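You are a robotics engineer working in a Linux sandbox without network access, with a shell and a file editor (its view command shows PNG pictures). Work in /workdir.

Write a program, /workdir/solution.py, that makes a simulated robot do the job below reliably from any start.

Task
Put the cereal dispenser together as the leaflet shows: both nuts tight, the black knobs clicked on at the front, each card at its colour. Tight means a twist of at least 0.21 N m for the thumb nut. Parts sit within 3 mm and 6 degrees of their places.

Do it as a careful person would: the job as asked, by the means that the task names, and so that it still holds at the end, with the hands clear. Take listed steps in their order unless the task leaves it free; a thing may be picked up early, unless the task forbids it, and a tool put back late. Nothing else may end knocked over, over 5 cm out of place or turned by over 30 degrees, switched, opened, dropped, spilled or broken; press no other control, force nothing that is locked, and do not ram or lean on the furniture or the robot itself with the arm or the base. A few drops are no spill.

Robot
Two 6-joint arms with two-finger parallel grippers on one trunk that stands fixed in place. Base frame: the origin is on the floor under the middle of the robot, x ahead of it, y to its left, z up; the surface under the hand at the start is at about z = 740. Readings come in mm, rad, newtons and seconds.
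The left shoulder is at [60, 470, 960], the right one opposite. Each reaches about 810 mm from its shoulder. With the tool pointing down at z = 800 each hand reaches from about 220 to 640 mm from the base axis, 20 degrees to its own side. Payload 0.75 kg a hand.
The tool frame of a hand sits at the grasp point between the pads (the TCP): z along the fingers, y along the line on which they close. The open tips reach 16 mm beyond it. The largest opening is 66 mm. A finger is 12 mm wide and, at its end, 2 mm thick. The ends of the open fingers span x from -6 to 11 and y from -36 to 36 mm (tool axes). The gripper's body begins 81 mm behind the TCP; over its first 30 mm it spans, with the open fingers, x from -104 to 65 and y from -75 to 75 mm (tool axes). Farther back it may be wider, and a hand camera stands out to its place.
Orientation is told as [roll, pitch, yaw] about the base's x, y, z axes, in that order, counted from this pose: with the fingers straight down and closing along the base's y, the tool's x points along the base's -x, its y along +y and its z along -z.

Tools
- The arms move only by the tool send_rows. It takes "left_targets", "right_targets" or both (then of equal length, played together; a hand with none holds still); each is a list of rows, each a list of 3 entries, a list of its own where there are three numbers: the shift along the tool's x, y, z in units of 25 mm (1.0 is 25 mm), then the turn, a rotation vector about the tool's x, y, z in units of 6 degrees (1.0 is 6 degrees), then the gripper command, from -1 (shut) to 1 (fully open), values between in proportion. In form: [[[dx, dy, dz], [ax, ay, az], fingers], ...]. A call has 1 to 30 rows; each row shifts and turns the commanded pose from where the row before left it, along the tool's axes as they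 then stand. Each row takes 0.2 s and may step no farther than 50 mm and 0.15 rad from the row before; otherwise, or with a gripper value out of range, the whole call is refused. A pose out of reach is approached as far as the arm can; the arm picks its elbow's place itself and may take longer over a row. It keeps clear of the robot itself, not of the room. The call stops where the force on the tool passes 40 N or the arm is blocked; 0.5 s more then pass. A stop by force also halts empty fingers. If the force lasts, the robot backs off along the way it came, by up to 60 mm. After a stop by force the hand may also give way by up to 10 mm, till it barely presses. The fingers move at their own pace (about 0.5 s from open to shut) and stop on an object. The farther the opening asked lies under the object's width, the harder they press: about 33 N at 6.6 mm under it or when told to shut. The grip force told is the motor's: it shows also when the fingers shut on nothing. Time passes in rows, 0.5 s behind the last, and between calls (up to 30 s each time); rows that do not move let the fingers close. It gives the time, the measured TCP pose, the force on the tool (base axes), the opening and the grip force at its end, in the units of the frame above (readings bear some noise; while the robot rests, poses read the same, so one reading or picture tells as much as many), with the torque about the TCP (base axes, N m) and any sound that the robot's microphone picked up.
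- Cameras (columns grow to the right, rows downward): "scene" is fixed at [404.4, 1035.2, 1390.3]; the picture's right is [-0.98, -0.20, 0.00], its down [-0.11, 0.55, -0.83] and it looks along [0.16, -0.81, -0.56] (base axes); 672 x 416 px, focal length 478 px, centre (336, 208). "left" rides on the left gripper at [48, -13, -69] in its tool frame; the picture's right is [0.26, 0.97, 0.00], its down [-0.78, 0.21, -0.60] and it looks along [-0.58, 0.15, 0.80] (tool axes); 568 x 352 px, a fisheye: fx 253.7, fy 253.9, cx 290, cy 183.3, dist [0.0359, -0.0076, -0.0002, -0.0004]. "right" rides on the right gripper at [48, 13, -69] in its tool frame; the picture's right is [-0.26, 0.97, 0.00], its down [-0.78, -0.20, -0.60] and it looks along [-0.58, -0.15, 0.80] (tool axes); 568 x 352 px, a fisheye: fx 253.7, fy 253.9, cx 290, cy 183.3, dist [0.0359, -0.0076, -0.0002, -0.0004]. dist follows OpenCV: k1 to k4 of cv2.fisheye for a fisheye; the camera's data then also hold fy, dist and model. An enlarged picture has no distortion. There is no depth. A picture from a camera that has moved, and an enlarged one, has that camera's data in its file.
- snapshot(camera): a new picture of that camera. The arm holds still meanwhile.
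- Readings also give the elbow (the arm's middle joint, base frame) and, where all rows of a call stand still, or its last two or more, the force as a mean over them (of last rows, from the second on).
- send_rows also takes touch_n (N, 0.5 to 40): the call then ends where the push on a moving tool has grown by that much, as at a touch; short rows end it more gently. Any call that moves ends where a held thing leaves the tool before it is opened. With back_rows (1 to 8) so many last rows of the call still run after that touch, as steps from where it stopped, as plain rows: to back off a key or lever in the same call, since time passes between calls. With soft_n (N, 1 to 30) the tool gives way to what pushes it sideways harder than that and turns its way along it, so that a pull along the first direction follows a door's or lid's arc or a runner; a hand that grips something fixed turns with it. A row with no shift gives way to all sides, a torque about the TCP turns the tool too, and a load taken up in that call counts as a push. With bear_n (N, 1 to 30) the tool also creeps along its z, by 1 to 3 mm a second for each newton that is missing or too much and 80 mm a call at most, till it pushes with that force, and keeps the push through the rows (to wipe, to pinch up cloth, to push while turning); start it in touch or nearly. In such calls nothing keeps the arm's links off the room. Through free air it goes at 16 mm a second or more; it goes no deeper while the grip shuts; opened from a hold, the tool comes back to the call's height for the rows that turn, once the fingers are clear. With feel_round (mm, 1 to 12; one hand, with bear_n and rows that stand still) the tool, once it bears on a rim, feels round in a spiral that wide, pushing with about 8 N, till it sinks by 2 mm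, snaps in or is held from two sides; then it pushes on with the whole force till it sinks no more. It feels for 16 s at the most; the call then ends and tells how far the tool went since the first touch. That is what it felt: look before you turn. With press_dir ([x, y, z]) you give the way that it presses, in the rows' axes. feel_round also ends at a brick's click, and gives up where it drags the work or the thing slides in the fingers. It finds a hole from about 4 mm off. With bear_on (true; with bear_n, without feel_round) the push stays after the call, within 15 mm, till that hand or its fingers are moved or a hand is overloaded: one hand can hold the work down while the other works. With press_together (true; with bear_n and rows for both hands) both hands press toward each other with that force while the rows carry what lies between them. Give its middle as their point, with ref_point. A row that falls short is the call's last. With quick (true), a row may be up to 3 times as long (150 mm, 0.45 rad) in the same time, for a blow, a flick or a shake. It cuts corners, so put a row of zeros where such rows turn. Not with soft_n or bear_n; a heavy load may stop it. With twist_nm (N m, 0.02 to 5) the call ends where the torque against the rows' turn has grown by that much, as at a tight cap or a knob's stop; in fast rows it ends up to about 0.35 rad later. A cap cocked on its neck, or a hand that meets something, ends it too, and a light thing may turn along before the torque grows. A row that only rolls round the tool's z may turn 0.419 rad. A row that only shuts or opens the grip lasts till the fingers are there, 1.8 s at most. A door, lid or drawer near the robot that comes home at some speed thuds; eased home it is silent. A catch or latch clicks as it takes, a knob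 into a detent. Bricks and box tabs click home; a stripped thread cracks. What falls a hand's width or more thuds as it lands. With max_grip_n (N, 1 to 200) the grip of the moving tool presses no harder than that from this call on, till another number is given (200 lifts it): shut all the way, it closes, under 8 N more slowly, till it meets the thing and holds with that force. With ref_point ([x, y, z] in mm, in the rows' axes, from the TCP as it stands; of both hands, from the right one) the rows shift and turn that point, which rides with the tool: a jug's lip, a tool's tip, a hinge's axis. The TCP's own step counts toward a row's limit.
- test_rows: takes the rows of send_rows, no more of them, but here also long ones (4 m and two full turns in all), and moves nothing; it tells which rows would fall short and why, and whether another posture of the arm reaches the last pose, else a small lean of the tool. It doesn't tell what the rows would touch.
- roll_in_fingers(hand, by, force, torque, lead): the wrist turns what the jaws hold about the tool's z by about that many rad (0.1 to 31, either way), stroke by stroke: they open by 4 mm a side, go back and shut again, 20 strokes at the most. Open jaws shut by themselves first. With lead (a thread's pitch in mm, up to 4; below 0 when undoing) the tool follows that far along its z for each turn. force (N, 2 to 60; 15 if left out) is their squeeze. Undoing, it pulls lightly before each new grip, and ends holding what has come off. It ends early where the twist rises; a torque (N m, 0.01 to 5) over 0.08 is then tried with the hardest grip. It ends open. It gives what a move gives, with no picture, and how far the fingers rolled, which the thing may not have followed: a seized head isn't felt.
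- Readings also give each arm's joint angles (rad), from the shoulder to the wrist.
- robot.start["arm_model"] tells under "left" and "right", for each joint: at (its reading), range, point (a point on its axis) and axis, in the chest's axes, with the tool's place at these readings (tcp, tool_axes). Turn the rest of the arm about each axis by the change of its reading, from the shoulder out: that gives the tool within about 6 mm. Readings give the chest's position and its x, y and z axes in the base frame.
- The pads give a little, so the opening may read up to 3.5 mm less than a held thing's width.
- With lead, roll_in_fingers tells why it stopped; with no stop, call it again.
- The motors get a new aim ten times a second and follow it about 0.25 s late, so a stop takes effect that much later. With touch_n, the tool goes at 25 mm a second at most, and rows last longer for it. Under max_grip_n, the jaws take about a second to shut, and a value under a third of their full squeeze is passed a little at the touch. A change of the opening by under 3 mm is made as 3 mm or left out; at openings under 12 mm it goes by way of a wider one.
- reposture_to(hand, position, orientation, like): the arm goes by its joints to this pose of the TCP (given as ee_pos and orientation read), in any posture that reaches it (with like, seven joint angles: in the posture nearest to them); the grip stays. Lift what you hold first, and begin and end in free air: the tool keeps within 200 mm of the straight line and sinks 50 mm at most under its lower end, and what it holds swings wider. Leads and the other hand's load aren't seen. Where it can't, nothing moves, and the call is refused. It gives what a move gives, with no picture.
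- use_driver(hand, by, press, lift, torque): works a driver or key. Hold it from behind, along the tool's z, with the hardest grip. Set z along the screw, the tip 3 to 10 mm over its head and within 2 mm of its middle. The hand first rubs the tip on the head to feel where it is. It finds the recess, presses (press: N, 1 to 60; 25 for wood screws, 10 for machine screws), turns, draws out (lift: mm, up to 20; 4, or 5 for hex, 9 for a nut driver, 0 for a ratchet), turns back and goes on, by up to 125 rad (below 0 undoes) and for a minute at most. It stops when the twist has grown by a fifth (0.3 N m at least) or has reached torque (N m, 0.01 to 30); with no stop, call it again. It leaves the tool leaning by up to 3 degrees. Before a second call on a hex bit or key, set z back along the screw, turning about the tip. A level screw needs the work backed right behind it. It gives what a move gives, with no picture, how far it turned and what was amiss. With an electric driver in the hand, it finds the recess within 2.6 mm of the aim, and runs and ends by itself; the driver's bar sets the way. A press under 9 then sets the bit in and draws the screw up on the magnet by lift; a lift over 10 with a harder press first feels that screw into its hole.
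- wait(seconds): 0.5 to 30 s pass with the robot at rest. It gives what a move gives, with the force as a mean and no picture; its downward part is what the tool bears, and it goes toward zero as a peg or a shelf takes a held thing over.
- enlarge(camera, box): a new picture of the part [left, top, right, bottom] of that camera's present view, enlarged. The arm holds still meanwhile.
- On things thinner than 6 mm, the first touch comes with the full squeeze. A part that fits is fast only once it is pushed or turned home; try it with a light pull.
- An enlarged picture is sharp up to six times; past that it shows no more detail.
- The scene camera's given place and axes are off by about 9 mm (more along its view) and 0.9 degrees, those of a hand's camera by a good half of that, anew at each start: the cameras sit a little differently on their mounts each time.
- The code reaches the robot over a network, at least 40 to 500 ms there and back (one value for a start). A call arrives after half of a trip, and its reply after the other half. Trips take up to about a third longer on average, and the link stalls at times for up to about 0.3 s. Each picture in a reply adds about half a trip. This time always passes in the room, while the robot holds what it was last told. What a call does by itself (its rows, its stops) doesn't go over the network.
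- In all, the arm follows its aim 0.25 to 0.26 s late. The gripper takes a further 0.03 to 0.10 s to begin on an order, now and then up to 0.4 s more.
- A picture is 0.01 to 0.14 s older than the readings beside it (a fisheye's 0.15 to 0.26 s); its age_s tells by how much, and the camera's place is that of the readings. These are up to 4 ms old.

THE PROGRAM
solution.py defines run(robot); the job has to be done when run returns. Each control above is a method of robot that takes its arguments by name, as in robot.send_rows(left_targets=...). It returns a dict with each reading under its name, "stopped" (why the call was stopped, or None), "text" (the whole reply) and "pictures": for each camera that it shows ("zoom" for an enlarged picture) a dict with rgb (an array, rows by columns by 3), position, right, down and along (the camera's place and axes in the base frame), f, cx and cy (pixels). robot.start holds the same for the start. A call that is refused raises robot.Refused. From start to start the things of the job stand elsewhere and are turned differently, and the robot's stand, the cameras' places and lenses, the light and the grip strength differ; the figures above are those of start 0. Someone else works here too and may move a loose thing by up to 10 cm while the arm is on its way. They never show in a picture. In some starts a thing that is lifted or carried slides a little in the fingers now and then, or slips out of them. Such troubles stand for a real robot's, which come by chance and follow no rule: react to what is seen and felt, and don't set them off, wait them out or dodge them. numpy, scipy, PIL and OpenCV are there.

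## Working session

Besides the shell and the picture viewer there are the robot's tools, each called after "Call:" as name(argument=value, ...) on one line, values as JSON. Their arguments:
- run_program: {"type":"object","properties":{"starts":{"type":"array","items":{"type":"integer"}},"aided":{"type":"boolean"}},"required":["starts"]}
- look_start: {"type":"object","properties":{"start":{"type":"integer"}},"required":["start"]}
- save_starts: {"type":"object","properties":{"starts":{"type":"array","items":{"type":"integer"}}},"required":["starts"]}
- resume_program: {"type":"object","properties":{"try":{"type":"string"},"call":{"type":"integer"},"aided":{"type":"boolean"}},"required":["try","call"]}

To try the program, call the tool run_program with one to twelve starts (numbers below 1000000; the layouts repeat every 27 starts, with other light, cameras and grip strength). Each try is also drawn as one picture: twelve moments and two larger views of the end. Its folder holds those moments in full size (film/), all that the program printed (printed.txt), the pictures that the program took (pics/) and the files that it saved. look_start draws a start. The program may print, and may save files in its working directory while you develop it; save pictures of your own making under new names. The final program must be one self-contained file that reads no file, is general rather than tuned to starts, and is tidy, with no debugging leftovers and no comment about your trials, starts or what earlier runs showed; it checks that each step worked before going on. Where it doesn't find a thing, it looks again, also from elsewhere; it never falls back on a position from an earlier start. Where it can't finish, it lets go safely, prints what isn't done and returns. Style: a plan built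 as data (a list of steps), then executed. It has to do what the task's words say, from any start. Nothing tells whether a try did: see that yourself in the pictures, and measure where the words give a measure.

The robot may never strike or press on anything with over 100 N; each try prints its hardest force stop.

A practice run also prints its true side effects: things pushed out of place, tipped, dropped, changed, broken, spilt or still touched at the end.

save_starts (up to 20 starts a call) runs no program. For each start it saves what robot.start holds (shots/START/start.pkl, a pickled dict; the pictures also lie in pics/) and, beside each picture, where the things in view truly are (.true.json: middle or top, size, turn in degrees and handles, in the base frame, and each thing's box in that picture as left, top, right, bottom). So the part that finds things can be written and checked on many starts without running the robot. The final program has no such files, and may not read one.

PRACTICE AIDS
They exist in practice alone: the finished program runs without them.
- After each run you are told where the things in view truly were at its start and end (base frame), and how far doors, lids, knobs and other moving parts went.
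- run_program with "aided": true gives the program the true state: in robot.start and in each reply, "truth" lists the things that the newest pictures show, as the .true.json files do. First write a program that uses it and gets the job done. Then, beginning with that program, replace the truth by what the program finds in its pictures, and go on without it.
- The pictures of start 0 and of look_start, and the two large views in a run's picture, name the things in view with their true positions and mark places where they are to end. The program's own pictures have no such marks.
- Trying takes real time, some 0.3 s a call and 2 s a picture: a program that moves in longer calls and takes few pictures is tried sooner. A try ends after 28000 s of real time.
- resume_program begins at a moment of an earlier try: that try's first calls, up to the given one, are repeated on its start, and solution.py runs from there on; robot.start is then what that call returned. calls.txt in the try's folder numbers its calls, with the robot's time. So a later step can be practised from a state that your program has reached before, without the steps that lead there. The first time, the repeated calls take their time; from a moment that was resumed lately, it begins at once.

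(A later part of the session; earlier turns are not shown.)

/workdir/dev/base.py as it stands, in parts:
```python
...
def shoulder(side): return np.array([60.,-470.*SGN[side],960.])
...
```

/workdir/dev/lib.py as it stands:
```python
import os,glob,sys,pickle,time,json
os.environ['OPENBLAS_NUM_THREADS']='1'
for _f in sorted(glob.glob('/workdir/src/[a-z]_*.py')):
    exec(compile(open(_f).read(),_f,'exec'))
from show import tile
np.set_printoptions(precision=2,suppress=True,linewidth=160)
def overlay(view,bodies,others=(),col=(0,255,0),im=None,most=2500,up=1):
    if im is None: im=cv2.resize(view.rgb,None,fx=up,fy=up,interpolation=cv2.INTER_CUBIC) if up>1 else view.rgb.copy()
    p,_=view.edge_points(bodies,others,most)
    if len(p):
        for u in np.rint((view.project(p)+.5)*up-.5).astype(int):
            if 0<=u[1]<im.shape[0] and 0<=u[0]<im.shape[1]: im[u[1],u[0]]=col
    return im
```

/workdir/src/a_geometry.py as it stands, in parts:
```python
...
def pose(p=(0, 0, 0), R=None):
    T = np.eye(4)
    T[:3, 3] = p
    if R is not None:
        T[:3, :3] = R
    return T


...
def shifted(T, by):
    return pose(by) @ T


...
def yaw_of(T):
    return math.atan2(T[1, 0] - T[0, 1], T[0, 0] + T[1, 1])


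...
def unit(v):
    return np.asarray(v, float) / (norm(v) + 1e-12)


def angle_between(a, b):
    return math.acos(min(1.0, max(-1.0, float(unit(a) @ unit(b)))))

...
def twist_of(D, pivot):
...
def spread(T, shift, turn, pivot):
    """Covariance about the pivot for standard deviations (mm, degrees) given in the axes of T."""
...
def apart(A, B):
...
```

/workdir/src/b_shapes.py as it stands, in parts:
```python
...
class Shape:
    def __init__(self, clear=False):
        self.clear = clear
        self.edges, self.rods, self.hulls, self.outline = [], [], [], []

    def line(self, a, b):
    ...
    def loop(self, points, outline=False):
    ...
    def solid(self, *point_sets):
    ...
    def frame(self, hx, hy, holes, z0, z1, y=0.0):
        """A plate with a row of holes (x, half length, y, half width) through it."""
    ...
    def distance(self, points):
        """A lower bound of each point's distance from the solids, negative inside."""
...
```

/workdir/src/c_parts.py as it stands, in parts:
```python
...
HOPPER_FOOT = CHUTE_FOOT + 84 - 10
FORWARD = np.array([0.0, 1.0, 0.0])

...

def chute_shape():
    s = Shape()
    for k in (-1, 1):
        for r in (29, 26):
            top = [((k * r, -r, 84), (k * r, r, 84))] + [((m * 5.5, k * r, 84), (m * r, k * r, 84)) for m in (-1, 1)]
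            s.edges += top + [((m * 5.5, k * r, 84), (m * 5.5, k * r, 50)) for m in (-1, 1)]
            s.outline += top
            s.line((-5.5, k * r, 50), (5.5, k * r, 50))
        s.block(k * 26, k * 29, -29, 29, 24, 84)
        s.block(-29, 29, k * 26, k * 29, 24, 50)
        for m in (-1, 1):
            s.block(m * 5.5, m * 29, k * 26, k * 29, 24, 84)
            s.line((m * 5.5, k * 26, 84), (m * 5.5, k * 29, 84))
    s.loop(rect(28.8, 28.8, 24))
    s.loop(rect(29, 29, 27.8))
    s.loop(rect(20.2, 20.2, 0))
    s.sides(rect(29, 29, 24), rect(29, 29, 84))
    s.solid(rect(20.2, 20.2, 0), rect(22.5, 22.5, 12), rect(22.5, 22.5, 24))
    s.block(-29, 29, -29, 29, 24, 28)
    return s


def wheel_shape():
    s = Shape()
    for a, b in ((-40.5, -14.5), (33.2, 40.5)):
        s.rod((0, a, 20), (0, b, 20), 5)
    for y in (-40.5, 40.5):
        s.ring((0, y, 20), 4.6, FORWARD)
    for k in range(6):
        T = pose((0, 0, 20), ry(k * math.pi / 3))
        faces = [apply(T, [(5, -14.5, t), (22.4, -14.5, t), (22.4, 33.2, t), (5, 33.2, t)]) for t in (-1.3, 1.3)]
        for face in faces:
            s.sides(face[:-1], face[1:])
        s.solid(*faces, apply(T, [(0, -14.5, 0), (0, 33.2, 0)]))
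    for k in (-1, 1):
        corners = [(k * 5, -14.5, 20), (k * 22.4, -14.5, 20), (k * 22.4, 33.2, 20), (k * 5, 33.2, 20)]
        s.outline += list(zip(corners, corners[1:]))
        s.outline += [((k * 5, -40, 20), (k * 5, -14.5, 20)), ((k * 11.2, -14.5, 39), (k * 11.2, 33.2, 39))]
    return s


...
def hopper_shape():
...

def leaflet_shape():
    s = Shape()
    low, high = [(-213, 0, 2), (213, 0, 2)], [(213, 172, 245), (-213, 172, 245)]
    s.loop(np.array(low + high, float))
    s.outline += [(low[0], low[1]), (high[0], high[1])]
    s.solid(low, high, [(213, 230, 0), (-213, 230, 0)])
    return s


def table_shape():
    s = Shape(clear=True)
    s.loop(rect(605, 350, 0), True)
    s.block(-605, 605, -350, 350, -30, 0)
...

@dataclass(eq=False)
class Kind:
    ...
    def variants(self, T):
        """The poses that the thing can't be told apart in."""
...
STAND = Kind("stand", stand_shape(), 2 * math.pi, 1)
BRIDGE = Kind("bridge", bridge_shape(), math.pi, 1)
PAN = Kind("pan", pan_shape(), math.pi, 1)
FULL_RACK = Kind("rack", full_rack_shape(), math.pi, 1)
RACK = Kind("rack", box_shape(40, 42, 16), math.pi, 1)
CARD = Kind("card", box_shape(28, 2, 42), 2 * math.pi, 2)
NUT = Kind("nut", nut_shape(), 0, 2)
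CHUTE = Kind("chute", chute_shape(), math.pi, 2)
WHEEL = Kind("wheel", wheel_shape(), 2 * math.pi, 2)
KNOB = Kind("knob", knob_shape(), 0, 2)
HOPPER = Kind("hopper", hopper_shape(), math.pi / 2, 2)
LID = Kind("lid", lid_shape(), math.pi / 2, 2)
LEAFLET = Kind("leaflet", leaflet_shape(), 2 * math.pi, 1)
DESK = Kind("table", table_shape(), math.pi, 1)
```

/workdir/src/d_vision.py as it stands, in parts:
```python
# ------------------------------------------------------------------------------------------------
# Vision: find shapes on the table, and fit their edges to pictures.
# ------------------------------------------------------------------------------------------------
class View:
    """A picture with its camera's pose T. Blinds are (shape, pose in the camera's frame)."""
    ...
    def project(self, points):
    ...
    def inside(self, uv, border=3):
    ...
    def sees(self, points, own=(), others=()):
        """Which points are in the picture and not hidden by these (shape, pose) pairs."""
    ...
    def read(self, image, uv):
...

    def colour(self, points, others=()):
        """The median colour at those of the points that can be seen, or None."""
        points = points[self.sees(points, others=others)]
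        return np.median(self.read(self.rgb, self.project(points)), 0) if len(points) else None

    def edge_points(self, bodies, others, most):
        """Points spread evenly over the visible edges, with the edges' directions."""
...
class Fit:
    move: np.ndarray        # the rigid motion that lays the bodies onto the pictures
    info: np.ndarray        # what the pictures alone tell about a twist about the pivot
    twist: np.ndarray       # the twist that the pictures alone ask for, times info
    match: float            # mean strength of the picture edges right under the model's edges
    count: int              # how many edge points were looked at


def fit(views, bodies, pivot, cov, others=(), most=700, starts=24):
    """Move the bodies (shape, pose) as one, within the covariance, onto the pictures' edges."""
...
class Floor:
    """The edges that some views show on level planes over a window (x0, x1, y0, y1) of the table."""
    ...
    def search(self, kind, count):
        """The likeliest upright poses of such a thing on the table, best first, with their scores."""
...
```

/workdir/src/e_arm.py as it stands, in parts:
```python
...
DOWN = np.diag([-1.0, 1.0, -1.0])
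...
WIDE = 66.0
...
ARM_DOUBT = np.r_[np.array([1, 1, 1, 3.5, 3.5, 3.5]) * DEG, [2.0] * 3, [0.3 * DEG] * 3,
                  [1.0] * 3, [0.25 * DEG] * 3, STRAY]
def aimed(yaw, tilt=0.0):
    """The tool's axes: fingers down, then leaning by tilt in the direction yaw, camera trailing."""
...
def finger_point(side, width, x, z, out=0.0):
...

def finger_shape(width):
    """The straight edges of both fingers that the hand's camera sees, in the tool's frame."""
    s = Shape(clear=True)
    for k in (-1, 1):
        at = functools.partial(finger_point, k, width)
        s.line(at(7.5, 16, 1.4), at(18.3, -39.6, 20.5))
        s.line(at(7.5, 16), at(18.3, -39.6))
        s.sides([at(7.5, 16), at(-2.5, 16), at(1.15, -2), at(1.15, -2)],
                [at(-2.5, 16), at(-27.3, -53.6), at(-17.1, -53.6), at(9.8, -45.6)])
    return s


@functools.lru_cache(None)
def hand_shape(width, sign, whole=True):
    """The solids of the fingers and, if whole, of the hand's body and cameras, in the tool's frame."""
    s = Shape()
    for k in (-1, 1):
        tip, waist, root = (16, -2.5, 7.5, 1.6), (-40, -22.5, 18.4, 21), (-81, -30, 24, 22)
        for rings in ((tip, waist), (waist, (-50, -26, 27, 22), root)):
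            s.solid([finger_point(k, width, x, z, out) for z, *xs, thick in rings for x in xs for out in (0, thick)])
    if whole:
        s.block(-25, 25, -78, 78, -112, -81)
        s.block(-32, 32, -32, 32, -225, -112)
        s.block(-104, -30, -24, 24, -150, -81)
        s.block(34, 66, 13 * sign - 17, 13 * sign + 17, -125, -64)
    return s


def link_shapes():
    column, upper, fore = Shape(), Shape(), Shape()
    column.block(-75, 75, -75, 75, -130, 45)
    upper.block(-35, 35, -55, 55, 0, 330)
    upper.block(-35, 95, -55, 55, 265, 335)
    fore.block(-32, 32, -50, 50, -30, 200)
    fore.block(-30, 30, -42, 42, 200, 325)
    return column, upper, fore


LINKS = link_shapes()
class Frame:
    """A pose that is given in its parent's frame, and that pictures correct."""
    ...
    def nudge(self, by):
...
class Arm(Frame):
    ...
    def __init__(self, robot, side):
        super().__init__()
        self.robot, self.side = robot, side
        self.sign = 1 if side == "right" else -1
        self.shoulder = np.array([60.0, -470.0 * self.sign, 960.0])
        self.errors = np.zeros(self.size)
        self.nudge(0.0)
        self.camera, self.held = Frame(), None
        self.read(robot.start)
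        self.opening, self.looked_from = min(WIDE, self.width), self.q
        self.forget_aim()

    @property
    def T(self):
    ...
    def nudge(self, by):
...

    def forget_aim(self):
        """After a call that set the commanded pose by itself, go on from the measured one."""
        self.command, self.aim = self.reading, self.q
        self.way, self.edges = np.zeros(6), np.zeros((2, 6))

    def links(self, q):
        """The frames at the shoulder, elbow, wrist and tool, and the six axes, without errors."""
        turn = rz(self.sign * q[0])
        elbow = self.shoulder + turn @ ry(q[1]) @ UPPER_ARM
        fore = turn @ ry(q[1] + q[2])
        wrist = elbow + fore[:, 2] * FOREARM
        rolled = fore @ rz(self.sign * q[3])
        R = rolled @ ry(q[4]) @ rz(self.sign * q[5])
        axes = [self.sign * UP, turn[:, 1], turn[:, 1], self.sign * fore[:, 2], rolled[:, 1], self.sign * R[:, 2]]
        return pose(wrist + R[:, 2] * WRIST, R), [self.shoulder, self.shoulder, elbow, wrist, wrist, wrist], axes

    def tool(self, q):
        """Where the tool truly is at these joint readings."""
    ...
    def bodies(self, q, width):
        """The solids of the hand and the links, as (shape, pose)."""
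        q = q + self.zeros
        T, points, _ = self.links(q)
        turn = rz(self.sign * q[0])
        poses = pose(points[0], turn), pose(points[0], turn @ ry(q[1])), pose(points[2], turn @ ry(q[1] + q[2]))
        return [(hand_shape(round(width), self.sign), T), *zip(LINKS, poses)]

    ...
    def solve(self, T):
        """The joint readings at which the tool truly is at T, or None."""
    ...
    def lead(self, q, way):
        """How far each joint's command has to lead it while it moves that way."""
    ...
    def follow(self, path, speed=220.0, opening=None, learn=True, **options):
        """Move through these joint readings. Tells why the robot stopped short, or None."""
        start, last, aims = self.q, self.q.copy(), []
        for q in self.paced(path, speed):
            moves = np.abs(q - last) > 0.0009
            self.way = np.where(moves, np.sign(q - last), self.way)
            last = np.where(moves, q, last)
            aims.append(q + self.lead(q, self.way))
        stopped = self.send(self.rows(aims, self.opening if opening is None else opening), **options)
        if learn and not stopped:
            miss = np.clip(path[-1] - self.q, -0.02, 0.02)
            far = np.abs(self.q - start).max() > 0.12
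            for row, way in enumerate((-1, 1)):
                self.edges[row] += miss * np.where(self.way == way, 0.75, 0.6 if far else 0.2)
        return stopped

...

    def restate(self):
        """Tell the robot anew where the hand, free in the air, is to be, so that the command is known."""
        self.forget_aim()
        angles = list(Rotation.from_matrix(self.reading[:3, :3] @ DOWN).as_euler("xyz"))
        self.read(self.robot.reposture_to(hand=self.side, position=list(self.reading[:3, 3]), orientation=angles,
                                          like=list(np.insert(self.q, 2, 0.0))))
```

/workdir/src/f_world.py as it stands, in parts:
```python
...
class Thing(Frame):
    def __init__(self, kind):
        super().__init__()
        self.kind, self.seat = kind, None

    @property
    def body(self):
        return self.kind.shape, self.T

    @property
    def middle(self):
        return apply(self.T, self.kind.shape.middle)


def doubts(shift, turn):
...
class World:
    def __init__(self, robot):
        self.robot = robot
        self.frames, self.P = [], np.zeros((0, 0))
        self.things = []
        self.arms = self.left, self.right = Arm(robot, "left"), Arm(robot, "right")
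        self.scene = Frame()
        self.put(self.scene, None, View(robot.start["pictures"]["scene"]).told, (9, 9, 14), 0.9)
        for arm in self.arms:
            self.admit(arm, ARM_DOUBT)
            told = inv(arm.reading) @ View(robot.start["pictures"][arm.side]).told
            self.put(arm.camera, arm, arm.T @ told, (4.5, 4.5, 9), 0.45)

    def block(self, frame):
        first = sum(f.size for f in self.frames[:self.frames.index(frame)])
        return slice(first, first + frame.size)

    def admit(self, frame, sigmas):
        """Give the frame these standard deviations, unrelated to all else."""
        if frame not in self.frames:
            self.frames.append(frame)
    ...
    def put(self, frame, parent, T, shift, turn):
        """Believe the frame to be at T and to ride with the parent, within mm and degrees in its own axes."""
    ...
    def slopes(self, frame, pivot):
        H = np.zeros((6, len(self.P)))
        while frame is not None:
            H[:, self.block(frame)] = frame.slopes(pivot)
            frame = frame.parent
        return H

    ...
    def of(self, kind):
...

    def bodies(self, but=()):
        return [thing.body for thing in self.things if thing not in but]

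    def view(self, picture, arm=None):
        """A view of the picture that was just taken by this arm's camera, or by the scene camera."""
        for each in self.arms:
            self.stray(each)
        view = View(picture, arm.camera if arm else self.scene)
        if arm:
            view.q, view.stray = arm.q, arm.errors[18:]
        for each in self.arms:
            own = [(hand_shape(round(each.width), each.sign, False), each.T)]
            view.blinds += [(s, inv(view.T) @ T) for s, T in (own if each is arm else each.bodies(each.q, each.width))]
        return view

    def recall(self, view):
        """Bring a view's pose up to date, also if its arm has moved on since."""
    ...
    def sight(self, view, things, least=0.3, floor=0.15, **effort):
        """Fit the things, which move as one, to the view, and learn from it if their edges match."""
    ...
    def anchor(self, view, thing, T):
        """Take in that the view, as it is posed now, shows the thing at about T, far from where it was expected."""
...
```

```bash
cd /workdir; python - <<'EOF'
p='src/c_parts.py'; s=open(p).read()
a=s.index('def leaflet_shape'); b=s.index('@dataclass(eq=False)')
s=s[:a]+'''def leaflet_shape():
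    s = Shape()
    low, high = np.array([(-210.4, 0, 2), (210.4, 0, 2)]), np.array([(-210.4, 157, 253), (210.4, 157, 253)])
    s.loop(np.vstack([low, high[::-1]]))
    s.outline += [tuple(low), tuple(high)]
    steps = [low + (high - low) * k / 6 for k in range(7)]
    for a, b in zip(steps, steps[1:]):
        s.solid(a, b, a * [1, 1, 0], b * [1, 1, 0])
    return s


'''+s[b:]
s=s.replace('DESK = Kind("table", table_shape(), math.pi, 1)\n','')
s=s.replace('''def chute_shape():
    s = Shape()
''','''def chute_shape():
    s = Shape()
''')
s=s.replace('''            s.edges += top + [((m * 5.5, k * r, 84), (m * 5.5, k * r, 50)) for m in (-1, 1)]
            s.outline += top
            s.line((-5.5, k * r, 50), (5.5, k * r, 50))
''','''            slot = [((m * 5.5, k * r, 84), (m * 5.5, k * r, 50)) for m in (-1, 1)]
            slot.append(((-5.5, k * r, 50), (5.5, k * r, 50)))
            s.edges += top + slot
            s.outline += top
            s.marks += slot + [((k * r, -4, 84), (k * r, 4, 84))]
''')
s=s.replace('''        s.outline += [((k * 5, -40, 20), (k * 5, -14.5, 20)), ((k * 11.2, -14.5, 39), (k * 11.2, 33.2, 39))]
''','''        s.outline += [((k * 5, -40, 20), (k * 5, -14.5, 20)), ((k * 11.2, -14.5, 39), (k * 11.2, 33.2, 39))]
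        s.marks += [((k * 4.8, -40, 21.5), (k * 4.8, -24, 21.5)), ((k * 3.5, -40.5, 23.5), (0, -40.5, 24.8))]
''')
open(p,'w').write(s)
p='src/b_shapes.py'; s=open(p).read()
s=s.replace('''        self.edges, self.rods, self.hulls, self.outline = [], [], [], []
''','''        self.edges, self.rods, self.hulls = [], [], []
        self.outline = []       # the level edges that it is searched by
        self.marks = []         # the edges that tell which way round it stands
''')
s+='''
    @functools.lru_cache(None)
    def skin(self, spacing):
        """Points spread over the faces of the solids."""
        points = []
        for hull in self.hulls:
            for corners in hull[ConvexHull(hull).simplices]:
                n = math.ceil(norm(corners - np.roll(corners, 1, 0), axis=1).max() / spacing)
                points.append([(i, j, n - i - j) for i in range(n + 1) for j in range(n + 1 - i)] @ corners / n)
        points = np.vstack(points)
        return np.vstack(self.hulls + [points[np.unique((points / spacing).round(), axis=0, return_index=True)[1]]])

    @functools.cached_property
    def marks_alone(self):
        alone = Shape()
        alone.edges, alone.hulls = self.marks, self.hulls
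        return alone
'''
open(p,'w').write(s)
p='src/e_arm.py'; s=open(p).read()
a=s.index('@functools.lru_cache(None)\ndef hand_shape'); b=s.index('def link_shapes')
s=s[:a]+'''@functools.lru_cache(None)
def jaws_shape(width):
    """The solids of the fingers, in the tool's frame."""
    s = Shape()
    for k in (-1, 1):
        tip, waist, root = (16, -2.5, 7.5, 1.6), (-40, -22.5, 18.4, 21), (-81, -30, 24, 22)
        for rings in ((tip, waist), (waist, (-50, -26, 27, 22), root)):
            s.solid([finger_point(k, width, x, z, out) for z, *xs, thick in rings for x in xs for out in (0, thick)])
    return s


@functools.lru_cache(None)
def palm_shape(sign):
    """The solids of the hand's body and its cameras, in the tool's frame."""
    s = Shape()
    s.block(-25, 25, -78, 78, -112, -81)
    s.block(-32, 32, -32, 32, -225, -112)
    s.block(-104, -30, -24, 24, -150, -81)
    s.block(34, 66, 13 * sign - 17, 13 * sign + 17, -125, -64)
    return s


'''+s[b:]
s=s.replace('''"""The solids of the hand and the links, as (shape, pose)."""''','''"""The solids of the jaws, the palm and the links, as (shape, pose)."""''')
s=s.replace('''        return [(hand_shape(round(width), self.sign), T), *zip(LINKS, poses)]''','''        T = self.base @ T @ self.tip
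        return [(jaws_shape(2 * round(width / 2)), T), (palm_shape(self.sign), T), *zip(LINKS, poses)]''')
s=s.replace("def finger_shape(width):","def finger_edges(width):")
s=s.replace('''        self.camera, self.held = Frame(), None
''','''        self.camera, self.held, self.lost = Frame(), None, False
''').replace('''        self.opening, self.looked_from = min(WIDE, self.width), self.q
        self.forget_aim()
''','''        self.opening, self.looked_from = min(WIDE, self.width), self.q
        self.command, self.aim = self.reading, self.q
        self.way, self.edges = np.zeros(6), np.zeros((2, 6))
''')
a=s.index('    def forget_aim'); b=s.index('    def links')
s=s[:a]+'''    def lose_aim(self):
        """After a call that set the commanded pose by itself, go on from where it is likely to be."""
        self.way, self.edges, self.lost = np.zeros(6), np.zeros((2, 6)), True
        self.aim = self.q + self.lead(self.q, self.way)
        self.command = self.links(self.aim)[0]

'''+s[b:]
s=s.replace('''                self.forget_aim()
                return reply["stopped"]''','''                self.lose_aim()
                return reply["stopped"]''')
a=s.index('    def restate')
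s=s[:a]+'''    def restate(self):
        """Tell the robot anew where the hand, free in the air, is to be, so that the command is known."""
        self.lose_aim()
        angles = list(Rotation.from_matrix(self.command[:3, :3] @ DOWN).as_euler("xyz"))
        self.read(self.robot.reposture_to(hand=self.side, position=list(self.command[:3, 3]), orientation=angles,
                                          like=list(np.insert(self.q, 2, 0.0))))
        self.lost = False
'''
s=s.replace("np.where(self.way == way, 0.75, 0.6 if far else 0.2)","np.where(self.way == way, 0.6, 0.5 if far else 0.15)")
open(p,'w').write(s)
p='src/f_world.py'; s=open(p).read()
s=s.replace('''            own = [(hand_shape(round(each.width), each.sign, False), each.T)]
            view.blinds += [(s, inv(view.T) @ T) for s, T in (own if each is arm else each.bodies(each.q, each.width))]
''','''            bodies = each.bodies(each.q, each.width)
            view.blinds += [(shape, inv(view.T) @ T) for shape, T in (bodies[:1] if each is arm else bodies)]
''')
s=s.replace('''    @property
    def middle(self):
        return apply(self.T, self.kind.shape.middle)
''','''    @property
    def middle(self):
        return apply(self.T, self.kind.shape.middle)

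    @property
    def footprint(self):
        return self.kind.footprint(self.T)
''')
s=s.replace('''    def bodies(self, but=()):''','''    def other(self, arm):
        return self.left if arm is self.right else self.right

    def bodies(self, but=()):''')
open(p,'w').write(s)
EOF
cat > src/g_room.py <<'EOF'
# ------------------------------------------------------------------------------------------------
# Clearance and travel. The room is a map of heights, so the way straight up from a clear pose is clear.
# ------------------------------------------------------------------------------------------------


class Trouble(Exception):
    """A step went wrong in a way that trying it again may mend."""


class Room:
    CELL, CORNER, SIZE = 3.0, np.array([0.0, -900.0]), (360, 600)

    def __init__(self, w, arm, touched=(), gone=()):
        """The room as this arm finds it. Its fingers may meet the touched things."""
        self.arm = arm
        other = w.other(arm)
        self.other = other.bodies(other.q, other.width) + ([other.held.body] if other.held else [])
        gone = [*gone, arm.held, other.held]
        self.loose = cv2.dilate(self.heights(w.bodies(gone)), cv2.getStructuringElement(cv2.MORPH_ELLIPSE, (9, 9)))
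        self.tight = cv2.dilate(self.heights(w.bodies([*gone, *touched])), np.ones((3, 3), np.uint8))

    def heights(self, bodies):
        top = np.full(self.SIZE, TABLE, np.float32)
        for hull in sorted((apply(T, h) for shape, T in bodies for h in shape.hulls), key=lambda h: h[:, 2].max()):
            cells = np.rint((hull[:, :2] - self.CORNER) / self.CELL).astype(np.int32)[:, ::-1]
            cv2.fillConvexPoly(top, cv2.convexHull(np.ascontiguousarray(cells)), float(hull[:, 2].max()))
        top[:50] = TABLE + 90       # the robot's own stand
        return top

    def above(self, heights, points):
        cells = np.clip(np.rint((points[:, :2] - self.CORNER) / self.CELL).astype(int), 0, np.array(self.SIZE) - 1)
        return float((points[:, 2] - heights[cells[:, 0], cells[:, 1]]).min())

    def clear(self, q, width, travelling=False, apart_by=25.0):
        """Whether the arm is clear of the things and the other arm; when travelling, well clear, with its load."""
        jaws, palm, _, _, forearm = self.arm.bodies(q, width)
        fingers = apply(jaws[1], jaws[0].skin(7))
        rest = np.vstack([apply(T, shape.skin(22)) for shape, T in (palm, forearm)])
        if travelling:
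            held = self.arm.held
            load = [apply(jaws[1] @ held.local, held.kind.shape.skin(14))] if held else []
            rest = np.vstack([rest, fingers[::2], *load])
        elif self.above(self.tight, fingers) < 0.5:
            return False
        if self.above(self.loose, rest) < (16 if travelling else 4):
            return False
        middle = rest.mean(0)
        return all(shape.distance(apply(inv(T), rest)).min() > apart_by for shape, T in self.other
                   if norm(apply(T, shape.middle) - middle) < shape.radius + 340)

    def passable(self, a, b, width):
        count = 2 + int(np.abs((b - a) * [1, 1, 1, 0.5, 0.5, 0.35]).max() / 0.035)
        order = sorted(range(count), key=lambda k: (k % 4 != 2, k))
        return all(self.clear(a + (b - a) * k / (count - 1), width, True) for k in order)


def rising(arm, q, height):
    """Joint readings on the way up from q; where the arm can't go straight up, the hand draws back too."""
    path, T = [q], arm.tool(q)
    inward = unit((arm.shoulder - T[:3, 3]) * [1, 1, 0])
    for _ in range(round(height / 15)):
        for back in (0, 5, 12, 25):
            step = arm.solve(shifted(T, 15 * UP + back * inward))
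            if step is not None and np.abs(step - path[-1]).max() < 0.5:
                break
        else:
            step = path[-1] - [0, 0.03, 0, 0, 0, 0]
        path.append(step)
        T = arm.tool(step)
    return path


def route(w, arm, goal, width):
    """A clear way for the arm to the goal's joint readings: up, across and down."""
    room = Room(w, arm)
    ends = [rising(arm, q, 330) for q in (arm.q, goal)]
    lowest = [next((k for k, q in enumerate(path) if room.clear(q, width, True)), None) for path in ends]
    if None in lowest:
        return None
    home = arm.solve(parked(arm))
    for extra, detour in itertools.product((0, 2, 4, 7, 10, 14, 19), (False, True)):
        up, down = (path[:max(k, min(k + extra, extra + 2)) + 1] for path, k in zip(ends, lowest))
        across = [up[-1], down[-1]]
        if detour:
            if extra < 7:
                continue
            across[1:1] = [np.r_[q[0], home[1:3], q[3:]] for q in across]
        if all(room.passable(a, b, width) for a, b in zip(across, across[1:])):
            return up[1:] + across[1:-1] + down[::-1]
    return None


def parked(arm):
    return pose((300, arm.shoulder[1], 1050), aimed(0))


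def move(arm, path, speed, **how):
    """Follow the path, and raise Trouble if the robot stops short."""
    if path is None:
        raise Trouble("a pose is out of reach")
    stopped = arm.follow(path, speed, **how)
    if stopped:
        raise Trouble(f"the {arm.side} arm stopped: {stopped}")


def travel(w, arm, T, opening=None):
    """Take the tool to T over all things, sending the other arm out of the way if need be."""
    goal = arm.solve(T)
    if goal is None:
        raise Trouble("a pose is out of reach")
    if np.abs(goal - arm.q).max() < 0.02 and opening in (None, arm.opening):
        return
    width = max(arm.width, opening or 0)
    if arm.lost:
        room, path = Room(w, arm), rising(arm, arm.q, 330)
        free = next((k for k, q in enumerate(path) if room.clear(q, width, True)), 4)
        move(arm, path[1:free + 3], 100, learn=False)
        arm.restate()
    path = route(w, arm, goal, width)
    other = w.other(arm)
    if path is None and apart(other.T, parked(other))[0] > 30 and apart(T, parked(arm))[0] > 1:
        travel(w, other, parked(other))
        path = route(w, arm, goal, width)
    if path is None:
        raise Trouble("no clear way was found")
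    if opening is not None and opening != arm.opening and len(path) > 5 and arm.T[2, 3] < TABLE + 290:
        move(arm, path[:4], 200, learn=False)
        path = path[4:]
    move(arm, path, 220 if arm.held else 300, opening=opening)


def slide(arm, T, speed=60.0, **how):
    """Take the tool straight to T."""
    move(arm, arm.line(arm.q, T), speed, **how)


def gazing(arm, eye, point):
    """The tool's pose at which its camera is at the eye and has the point in the clear."""
    ray = np.asarray(point, float) - eye
    R = aimed(math.atan2(ray[1], ray[0]) + 8 * DEG * arm.sign, angle_between(ray, -UP) - 17 * DEG)
    return pose(eye - R @ arm.camera.local[:3, 3], R)
EOF
cat > src/h_looks.py <<'EOF'
# ------------------------------------------------------------------------------------------------
# Looking: pictures, the first survey of the table, and finding things again.
# ------------------------------------------------------------------------------------------------

WHOLE_TABLE = (200, 840, -720, 660)
# Where a hand looks from in the survey: x, y toward its own side of the parts, yaw, tilt, roll.
FIRST_LOOKS = [(310, 90, 0, 12, 0), (400, 190, -70, 8, 0)]
MORE_LOOKS = [(470, 130, -15, 22, 15), (470, 380, 5, 18, -15), (270, 360, 5, 5, 0), (520, 270, -145, 8, 0)]
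SPARE_LOOKS = [(330, 230, -30, 20, 10), (430, 480, -60, 10, 0), (400, 250, 60, 10, 0), (520, 300, -10, 30, 0)]
SURVEY_HEIGHT = 1030


def snap(w, arm=None):
    name = arm.side if arm else "scene"
    return w.view(w.robot.snapshot(camera=name)["pictures"][name], arm)


def zoom(w, arm, point, radius):
    """A view of the surroundings of the point, by the arm's camera or the scene's; None if it is hidden."""
    name = arm.side if arm else "scene"
    plain = w.view(w.robot.start["pictures"][name], arm)
    around = point + 0.5 * radius * np.vstack([np.eye(3), -np.eye(3)])
    if plain.sees(around).sum() < 2:
        return None
    half = max(1.15 * radius * plain.f / norm(point - plain.T[:3, 3]), 48 if arm else 35)
    if half > 150:
        return snap(w, arm)
    size = np.rint(2 * half * np.array([1 if arm else plain.width / plain.height, 1]))
    corner = np.clip(np.rint(plain.project(point) - size / 2), 0, [plain.width, plain.height] - size)
    box = [int(v) for v in (*corner, *(corner + size))]
    return w.view(w.robot.enlarge(camera=name, box=box)["pictures"]["zoom"], arm)


def panorama(w):
    """The scene camera's view of the whole table, pieced together from enlargements."""
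    plain = snap(w)
    tile, scale = np.array([252, 156]), 8 / 3
    uv = plain.project(list(itertools.product(np.linspace(*WHOLE_TABLE[:2], 20), np.linspace(-660, 560, 30), [780])))
    uv = uv[plain.inside(uv)]
    rgb = cv2.resize(plain.rgb, None, fx=scale, fy=scale, interpolation=cv2.INTER_CUBIC)
    first = uv.min(0) // 3 * 3
    for cell in np.unique((uv - first) // tile, axis=0):
        corner = np.minimum(first + cell * tile, ([plain.width, plain.height] - tile) // 3 * 3)
        picture = w.robot.enlarge(camera="scene", box=[int(v) for v in (*corner, *(corner + tile))])["pictures"]["zoom"]
        (u, v), (rows, columns) = np.rint(corner * scale).astype(int), picture["rgb"].shape[:2]
        patch = rgb[v:v + rows, u:u + columns]
        patch[:] = np.clip(picture["rgb"] * (patch.mean((0, 1)) / picture["rgb"].mean((0, 1))), 0, 255)
    return w.view(dict(picture, rgb=rgb, cx=picture["cx"] + u, cy=picture["cy"] + v))


def gauge_mount(w, arm):
    """Learn from the fingers' edges how the camera sits on the hand."""
    view = w.view(w.robot.enlarge(camera=arm.side, box=[170, 90, 410, 330])["pictures"]["zoom"], arm)
    view.blinds = []
    fingers = Thing(Kind("fingers", finger_edges(arm.width), 0, 1))
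    fingers.parent = arm
    found = w.sight(view, [fingers], 0.6, 0.1, starts=96)
    note("fingers", arm.side, round(found.match, 2), arm.camera.local[:3, 3].round(1))  #dbg
    return found.match >= 0.6


def judge(w, views, kind, T, but=(), slack=3.0):
    """How well such a thing, standing at about T, matches the views, and its best pose."""
    pivot, others = T[:3, 3], w.bodies(but)
    cov = spread(T, (20, 6, 1) if kind is LEAFLET else (slack, slack, 0.7),
                 (0.2, 0.2, 70 * slack / kind.shape.radius if kind.period else 0), pivot)
    found = fit(views, [(kind.shape, T)], pivot, cov, others, most=250, starts=8)
    return found.match * min(1.0, found.count / 70), right_way_round(views, kind, found.move @ T, others)


def right_way_round(views, kind, T, others):
    """T, or T turned to the pose that looks nearly the same, whichever shows the marks better."""
    if not kind.shape.marks:
        return T
    poses = T, T @ (pose((0, 2 * PADDLES, 0), rz(math.pi)) if kind is WHEEL else pose(R=rz(math.pi / 2)))
    matches = [fit(views, [(kind.shape.marks_alone, P)], P[:3, 3], spread(P, 0.4, 0.3, P[:3, 3]), others,
                   most=120, starts=2).match for P in poses]
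    note("way round", kind.name, np.round(matches, 2), level=2)  #dbg
    return poses[int(matches[1] > matches[0] + 0.02)]


def taken_up(w, kind, T, but=()):
    """Whether another known thing stands where such a thing at T would."""
    return any(gap(kind.footprint(T), thing.footprint) < -8 for thing in w.things
               if thing not in but and thing.parent not in w.arms)


def candidates(w, floor, kind, count, but=()):
    """Likely poses of such a thing where no other stands, as (match, pose), best first."""
    found = []
    for score, T in floor.search(kind, count + 3):
        if len(found) < count and not taken_up(w, kind, T, but):
            match, T = judge(w, floor.views, kind, T, but, 1.5 * floor.cell)
            found.append((match + score, match, T))
    found.sort(key=lambda c: -c[0])
    note("candidates", kind.name, *[f"{c[0] - c[1]:.2f}/{c[1]:.2f}@{c[2][:2, 3].round()}" for c in found], level=2)  #dbg
    return [c[1:] for c in found]


def discover(w, views, kinds, least, cell):
    """Add the things of these kinds that the views show and that aren't known yet."""
    floor = Floor([w.recall(view) for view in views], WHOLE_TABLE, cell, [thing.body for thing in w.of(LEAFLET)])
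    for kind in kinds:
        if len(w.of(kind)) == kind.count:
            continue
        for match, T in candidates(w, floor, kind, kind.count + 2):
            if match >= least * kind.plain and len(w.of(kind)) < kind.count and not taken_up(w, kind, T):
                thing = w.rest(Thing(kind), T, 20, 4)
                w.anchor(max(views, key=lambda view: len(view.edge_points([thing.body], (), 700)[0])), thing, T)
                for view in views if kind is not LEAFLET else ():
                    w.sight(view, [thing], 0.8 * least * kind.plain, most=300, starts=8)


def spot_bridge(view):
    """The bridge's best match in a view whose pose is still uncertain, and its pose there."""
    best = 0.0, None
    for _, T in Floor([view], (240, 640, -420, 420), 4.0).search(BRIDGE, 4):
        pivot = T[:3, 3]
        ray = unit(pivot - view.T[:3, 3])
        cov = spread(T, (9, 5, 1), (4, 4, 2.5), pivot) + np.pad(np.outer(ray, ray) * 18 ** 2, (0, 3))
        found = fit([view], [(BRIDGE.shape, T)], pivot, cov, starts=40)
        if found.match > best[0] and found.count > 170:
            best = found.match, found.move @ T
    return best


def register(w, view):
    """Lay a view onto the known things, then learn from each of them. Tells whether that worked."""
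    things = [thing for thing in w.things if thing.kind not in (LEAFLET, HOPPER)]
    found = w.sight(view, things, 0.45, 1.5, starts=64)
    note("register", round(found.match, 2), found.count, level=2)  #dbg
    if found.match < 0.45 or found.count < 60:
        return False
    for thing in things:
        w.sight(view, [thing], 0.42, most=300, starts=8)
    return True


def survey_look(w, arm, middle, look, opening=WIDE):
    """A view from one of the survey's poses, or from as near to it as the arm reaches."""
    x, y, yaw, tilt, roll = look
    side = -arm.sign
    T = pose((x, middle + y * side, SURVEY_HEIGHT), aimed(yaw * side * DEG, tilt * DEG) @ rx(roll * side * DEG))
    inward = (parked(arm)[:3, 3] - T[:3, 3]) / 12
    T = next(shifted(T, k * inward) for k in range(13) if k == 12 or arm.solve(shifted(T, (k - 1) * inward)) is not None)
    travel(w, arm, T, opening)
    return snap(w, arm)


def find_bearings(w, arm):
    """Look from one place after another till the bridge is seen. Gives that view and the others."""
    views = []
    for look in FIRST_LOOKS + SPARE_LOOKS + MORE_LOOKS:
        views.append(survey_look(w, arm, 0, look))
        if len(views) == 1 or not w.gauged[arm.side]:
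            w.gauged[arm.side] = gauge_mount(w, arm)
        match, T = spot_bridge(w.recall(views[-1]))
        note("bridge", arm.side, round(match, 2))  #dbg
        if match >= 0.66:
            bridge = (w.of(BRIDGE) or [w.rest(Thing(BRIDGE), T, 60, 15)])[0]
            w.anchor(views[-1], bridge, min(BRIDGE.variants(T), key=lambda P: apart(P, bridge.T)[1]))
            w.sight(views[-1], [bridge])
            return views[-1], views[:-1]
    raise Trouble("the bridge was not seen")


def recalibrate(w, views):
    """Learn everything anew from the views, now that the errors are roughly known. Gives those that fit."""
    for arm in w.arms:
        arm.nudge(np.r_[np.zeros(6), -arm.errors[6:]])
        w.admit(arm, np.r_[[0.8 * DEG] * 6, ARM_DOUBT[6:]])
    w.admit(w.scene, doubts(10, 0.6))
    for thing in w.things:
        w.rest(thing, thing.T, 3, 1)
    return [view for view in views if register(w, view)]


def survey(w):
    """Find all things, and with them the errors of the arms and the cameras."""
    w.reset()
    for arm in sorted(w.arms, key=lambda arm: arm.sign):
        travel(w, arm, parked(arm), WIDE)
    placed, others = [], [panorama(w)]
    for arm in w.arms:
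        first, earlier = find_bearings(w, arm)
        placed.append(first)
        others += earlier + [survey_look(w, arm, w.of(BRIDGE)[0].T[1, 3], look) for look in FIRST_LOOKS[1:] + MORE_LOOKS]
        travel(w, arm, parked(arm), 24)
        gauge_mount(w, arm)
    others = others[1:] + others[:1]
    for least in (0.55, 0.48):
        discover(w, placed, (STAND, LID, CHUTE, FULL_RACK, WHEEL), least, 3.0)
        placed += [view for view in others if view not in placed and register(w, view)]
    discover(w, placed, (LEAFLET, STAND, PAN, LID, CHUTE, FULL_RACK, WHEEL), 0.4, 3.0)
    placed = recalibrate(w, placed + [view for view in others if view not in placed])
    for look in [None] + SPARE_LOOKS:
        for arm in w.arms if look else ():
            view = survey_look(w, arm, w.of(BRIDGE)[0].T[1, 3], look)
            placed += [view] if register(w, view) else []
            travel(w, arm, parked(arm))
        discover(w, placed, KIT + (LEAFLET,), 0.34, 2.0)
        missing = [kind.name for kind in KIT if len(w.of(kind)) < kind.count]
        if not missing:
            break
    else:
        raise Trouble("not found: " + ", ".join(missing))
    corners = np.vstack([thing.footprint for thing in w.things])
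    w.table = corners.min(0), corners.max(0)
    unpack_rack(w, placed)
    dump_views(w, placed)  #dbg


def unpack_rack(w, views):
    """From now on, take the rack and the two cards in it as three things."""
    rack = w.of(FULL_RACK)[0]
    rack.kind = RACK
    w.rest(rack, min(RACK.variants(rack.T), key=lambda T: -T[0, 1]), 1.5, 1.5)
    for k in (-1, 1):
        card = Thing(CARD)
        w.put(card, rack, rack.T @ pose((0, 24 * k, 5)), (0.6, 0.4, 0.2), (1, 0.2, 0.5))
        w.things.append(card)
        face = np.array([(x, y, z) for x in (-24, -20, 20, 24) for y in (-2.1, 2.1) for z in (34, 38)])
        card.colour = colour_of(w, views, card, face)


def colour_of(w, views, thing, points):
    """The colour at these points of the thing, over all views that show them."""
    seen = [w.recall(view).colour(apply(thing.T, points), thing.body, w.bodies([thing])) for view in views if view]
    seen = [colour for colour in seen if colour is not None]
    return np.median(seen, 0) if seen else None


def shows(w, view, thing, **effort):
    """Learn from the view where the thing is. Tells whether it is there, or None if the view can't tell."""
    if view is None:
        return None
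    found = w.sight(view, [thing], 0.3 * thing.kind.plain, **effort)
    note("  sight", thing.kind.name, view_name(w, view), f"{found.match:.2f}/{found.count}", twist_of(found.move, thing.middle).round(2) * [1, 1, 1, 57, 57, 57], level=2)  #dbg
    return found.match >= 0.3 * thing.kind.plain if found.count >= 40 else None


def find_again(w, thing, near):
    """Search for a thing that isn't where it was, from more and more places."""
    kind, views = thing.kind, []
    near = np.array([near[0], near[1], TABLE + 10])
    arm = min(w.arms, key=lambda arm: norm(arm.shoulder - near) + 1000 * bool(arm.held))
    outward = math.atan2(*(near - arm.shoulder)[1::-1])
    for reach, turn in ((150, 0), (170, 0.9), (220, -0.9), (600, 0)):
        for back in (130, 200, 270, 340):
            T = gazing(arm, near + rz(outward + turn) @ [-back, 0, 0] + 300 * UP, near)
            if arm.solve(T) is not None:
                with contextlib.suppress(Trouble):
                    travel(w, arm, T, None if arm.held else WIDE)
                    views.append(snap(w, arm))
                break
        views += [view for view in [zoom(w, None, near, reach) if reach < 300 else panorama(w)] if view]
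        window = np.clip(np.repeat(near[:2], 2) + reach * np.array([-1, 1, -1, 1]), *np.reshape(WHOLE_TABLE, (2, 2)).T.repeat(2, 1))
        floor = Floor([w.recall(view) for view in views], window, 2.0, [t.body for t in w.of(LEAFLET)])
        for match, T in candidates(w, floor, kind, 3, [thing, *w.riding(thing)])[:1]:
            if match >= 0.38 * kind.plain:
                w.rest(thing, T, 2, 2)
                for view in views:
                    shows(w, view, thing)
                note("found again", kind.name, T[:2, 3].round(), round(match, 2))  #dbg
                return
    raise Trouble(f"the {kind.name} was not found again")
EOF
python - <<'EOF'
p='/workdir/src/c_parts.py'; s=open(p).read()
s=s.replace("    count: int\n","    count: int\n    plain: float = 1.0  # how plainly its edges show\n",1)
s=s.replace('hopper_shape(), math.pi / 2, 2)','hopper_shape(), math.pi / 2, 2, 0.65)')
s=s.replace("FORWARD =","PADDLES = 9.35      # the y of the paddles' middle on their wheel\nFORWARD =")
s+="KIT = STAND, BRIDGE, PAN, LID, CHUTE, FULL_RACK, WHEEL, HOPPER, KNOB, NUT\n"
open(p,'w').write(s)
p='/workdir/src/d_vision.py'; s=open(p).read()
s=s.replace('''    def colour(self, points, others=()):
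        """The median colour at those of the points that can be seen, or None."""
        points = points[self.sees(points, others=others)]
        return np.median(self.read(self.rgb, self.project(points)), 0) if len(points) else None''','''    def colour(self, points, own, others):
        """The median colour at those of a body's points that can be seen, or None."""
        points = points[self.sees(points, [own], others)]
        return np.median(self.read(self.rgb, self.project(points)), 0) if len(points) > 2 else None''')
open(p,'w').write(s)
p='/workdir/src/f_world.py'; s=open(p).read()
a=s.index('    def __init__(self, robot):'); b=s.index('    def block(')
s=s[:a]+'''    def __init__(self, robot):
        self.robot = robot
        self.arms = self.left, self.right = Arm(robot, "left"), Arm(robot, "right")
        self.scene = Frame()
        self.mounts = {arm.side: inv(arm.reading) @ View(robot.start["pictures"][arm.side]).told for arm in self.arms}
        self.reset()

    def reset(self):
        """Know nothing but what the robot tells."""
        self.frames, self.P = [], np.zeros((0, 0))
        self.things, self.table = [], None
        self.gauged = dict.fromkeys(self.mounts, False)
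        self.put(self.scene, None, View(self.robot.start["pictures"]["scene"]).told, (9, 9, 16), 0.9)
        for arm in self.arms:
            arm.nudge(-arm.errors)
            self.admit(arm, ARM_DOUBT)
            self.put(arm.camera, arm, arm.T @ self.mounts[arm.side], (4.5, 4.5, 9), 0.45)

'''+s[b:]
s=s.replace('''            H[:, self.block(frame)] = frame.slopes(pivot)
''','''            if frame in self.frames:
                H[:, self.block(frame)] = frame.slopes(pivot)
''')
s=s.replace('''    def other(self, arm):''','''    def riding(self, thing):
        """The things that sit on this one, directly or not."""
        return [t for child in self.things if child.parent is thing for t in (child, *self.riding(child))]

    def other(self, arm):''')
s=s.replace("self.kind, self.seat = kind, None","self.kind, self.seat, self.colour = kind, None, None")
open(p,'w').write(s)
EOF
cat > dev/harness.py <<'EOF'
from lib import *
import lib,io,traceback
class Counter:
    def __init__(s,robot,n0=0): s._r=robot; s.start=robot.start; s.Refused=robot.Refused; s.n=n0; s.t=0; s.truth=None
    def __getattr__(s,k):
        f=getattr(s._r,k)
        def g(**kw):
            r=f(**kw); s.n+=1; s.t=r.get('time',s.t)
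            if r.get('truth'): s.truth=r['truth']
            if r.get('stopped') or k=='roll_in_fingers' or 'ound' in r['text'].split('\n')[0]: note('CALL',k,r.get('stopped'),'|',' '.join(l for l in r['text'].split('\n') if not l.startswith(('left_','right_','chest','time')))[:300])
            elif any(x in r['text'] for x in('click','thud','crack')): note('SOUND',[l for l in r['text'].split('\n') if any(x in l for x in('click','thud','crack'))])
            return r
        return g
KINDS={k:v for k,v in vars(lib).items() if isinstance(v,Kind)}
class P(pickle.Pickler):
    def persistent_id(s,o):
        if isinstance(o,Counter): return 'robot'
        if isinstance(o,Kind): return next((k for k,v in KINDS.items() if v is o),None)
def save(w,name):
    P(open(name,'wb')).dump((w,w.robot.start))
def restore(name,robot):
    class U(pickle.Unpickler):
        def persistent_load(s,i): return robot if i=='robot' else KINDS[i]
    w,start=U(open(name,'rb')).load(); robot.start=start
    return w
def begin(robot,resume=None,n0=0):
    c=Counter(robot,n0); lib.DEV['robot']=c; lib.DEV['log']=open('log.txt','w',buffering=1)
    if resume: return restore(resume,c)
    c.start={k:v for k,v in robot.start.items()}
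    return World(c)
EOF
cat >> dev/lib.py <<'EOF'
DEV={'robot':None,'log':None,'t0':time.time(),'pic':0}
def note(*a,level=1):
    r=DEV['robot']; line=(f'[{r.n} {r.t:.0f}s {time.time()-DEV["t0"]:.0f}w] ' if r else '')+('. ' if level>1 else '')+' '.join(map(str,a))
    if DEV['log']: DEV['log'].write(line+'\n')
    elif level<=DEV.get('level',1): print(line)
def view_name(w,v): return (v.camera.parent.side if v.camera.parent else 'scene')+('' if v.fisheye else 'Z')
def dump_views(w,views,name=None):
    if not DEV['log']: return
    ims=[]
    for v in views:
        if v is None: continue
        w.recall(v); im=(255*(v.rgb/255.)**.75).astype(np.uint8)
        for t in w.things: overlay(v,[t.body],w.bodies([t]),(255,0,255) if t.parent in w.arms else (0,255,0),im,most=500)
        ims.append(im if im.shape[1]<700 else cv2.resize(im,(672,416),interpolation=cv2.INTER_AREA))
    if ims: tile(ims,f'v{DEV["robot"].n:04d}_{name or "survey"}.jpg',4 if len(ims)>6 else 3)
EOF
cat > solution.py <<'EOF'
import sys
sys.path.insert(0,'/workdir/dev')
from harness import *
def run(robot):
    w=begin(robot)
    try: survey(w)
    except Exception: note(traceback.format_exc())
    save(w,f'state_{w.robot.n}.pkl')
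    note('done',*[f'{t.kind.name[:3]}{np.r_[t.T[:2,3],yaw_of(t.T)/DEG].round().astype(int)}' for t in w.things],[t.colour for t in w.of(CARD)])
    for a in w.arms: note(a.side,a.errors[:6]/DEG,a.errors[6:9],a.errors[9:12]/DEG,a.errors[12:15],a.errors[15:18]/DEG)
EOF
cd dev; python -c "
from harness import *
class R: start=pickle.load(open('/workdir/shots/0/start.pkl','rb'))
w=World(R); t=time.time()
for a in w.arms: print(len(route(w,a,a.solve(parked(a)),66)),time.time()-t)
t=time.time(); r=Room(w,a); print(time.time()-t); t=time.time(); [r.clear(a.q,66,True) for _ in range(100)]; print(time.time()-t, len(jaws_shape(66).skin(7)),len(palm_shape(1).skin(22)),len(LINKS[2].skin(22)))
"
```

```text
1 0.02174091339111328
1 0.03587484359741211
0.0014345645904541016
0.02005171775817871 546 185 229
```

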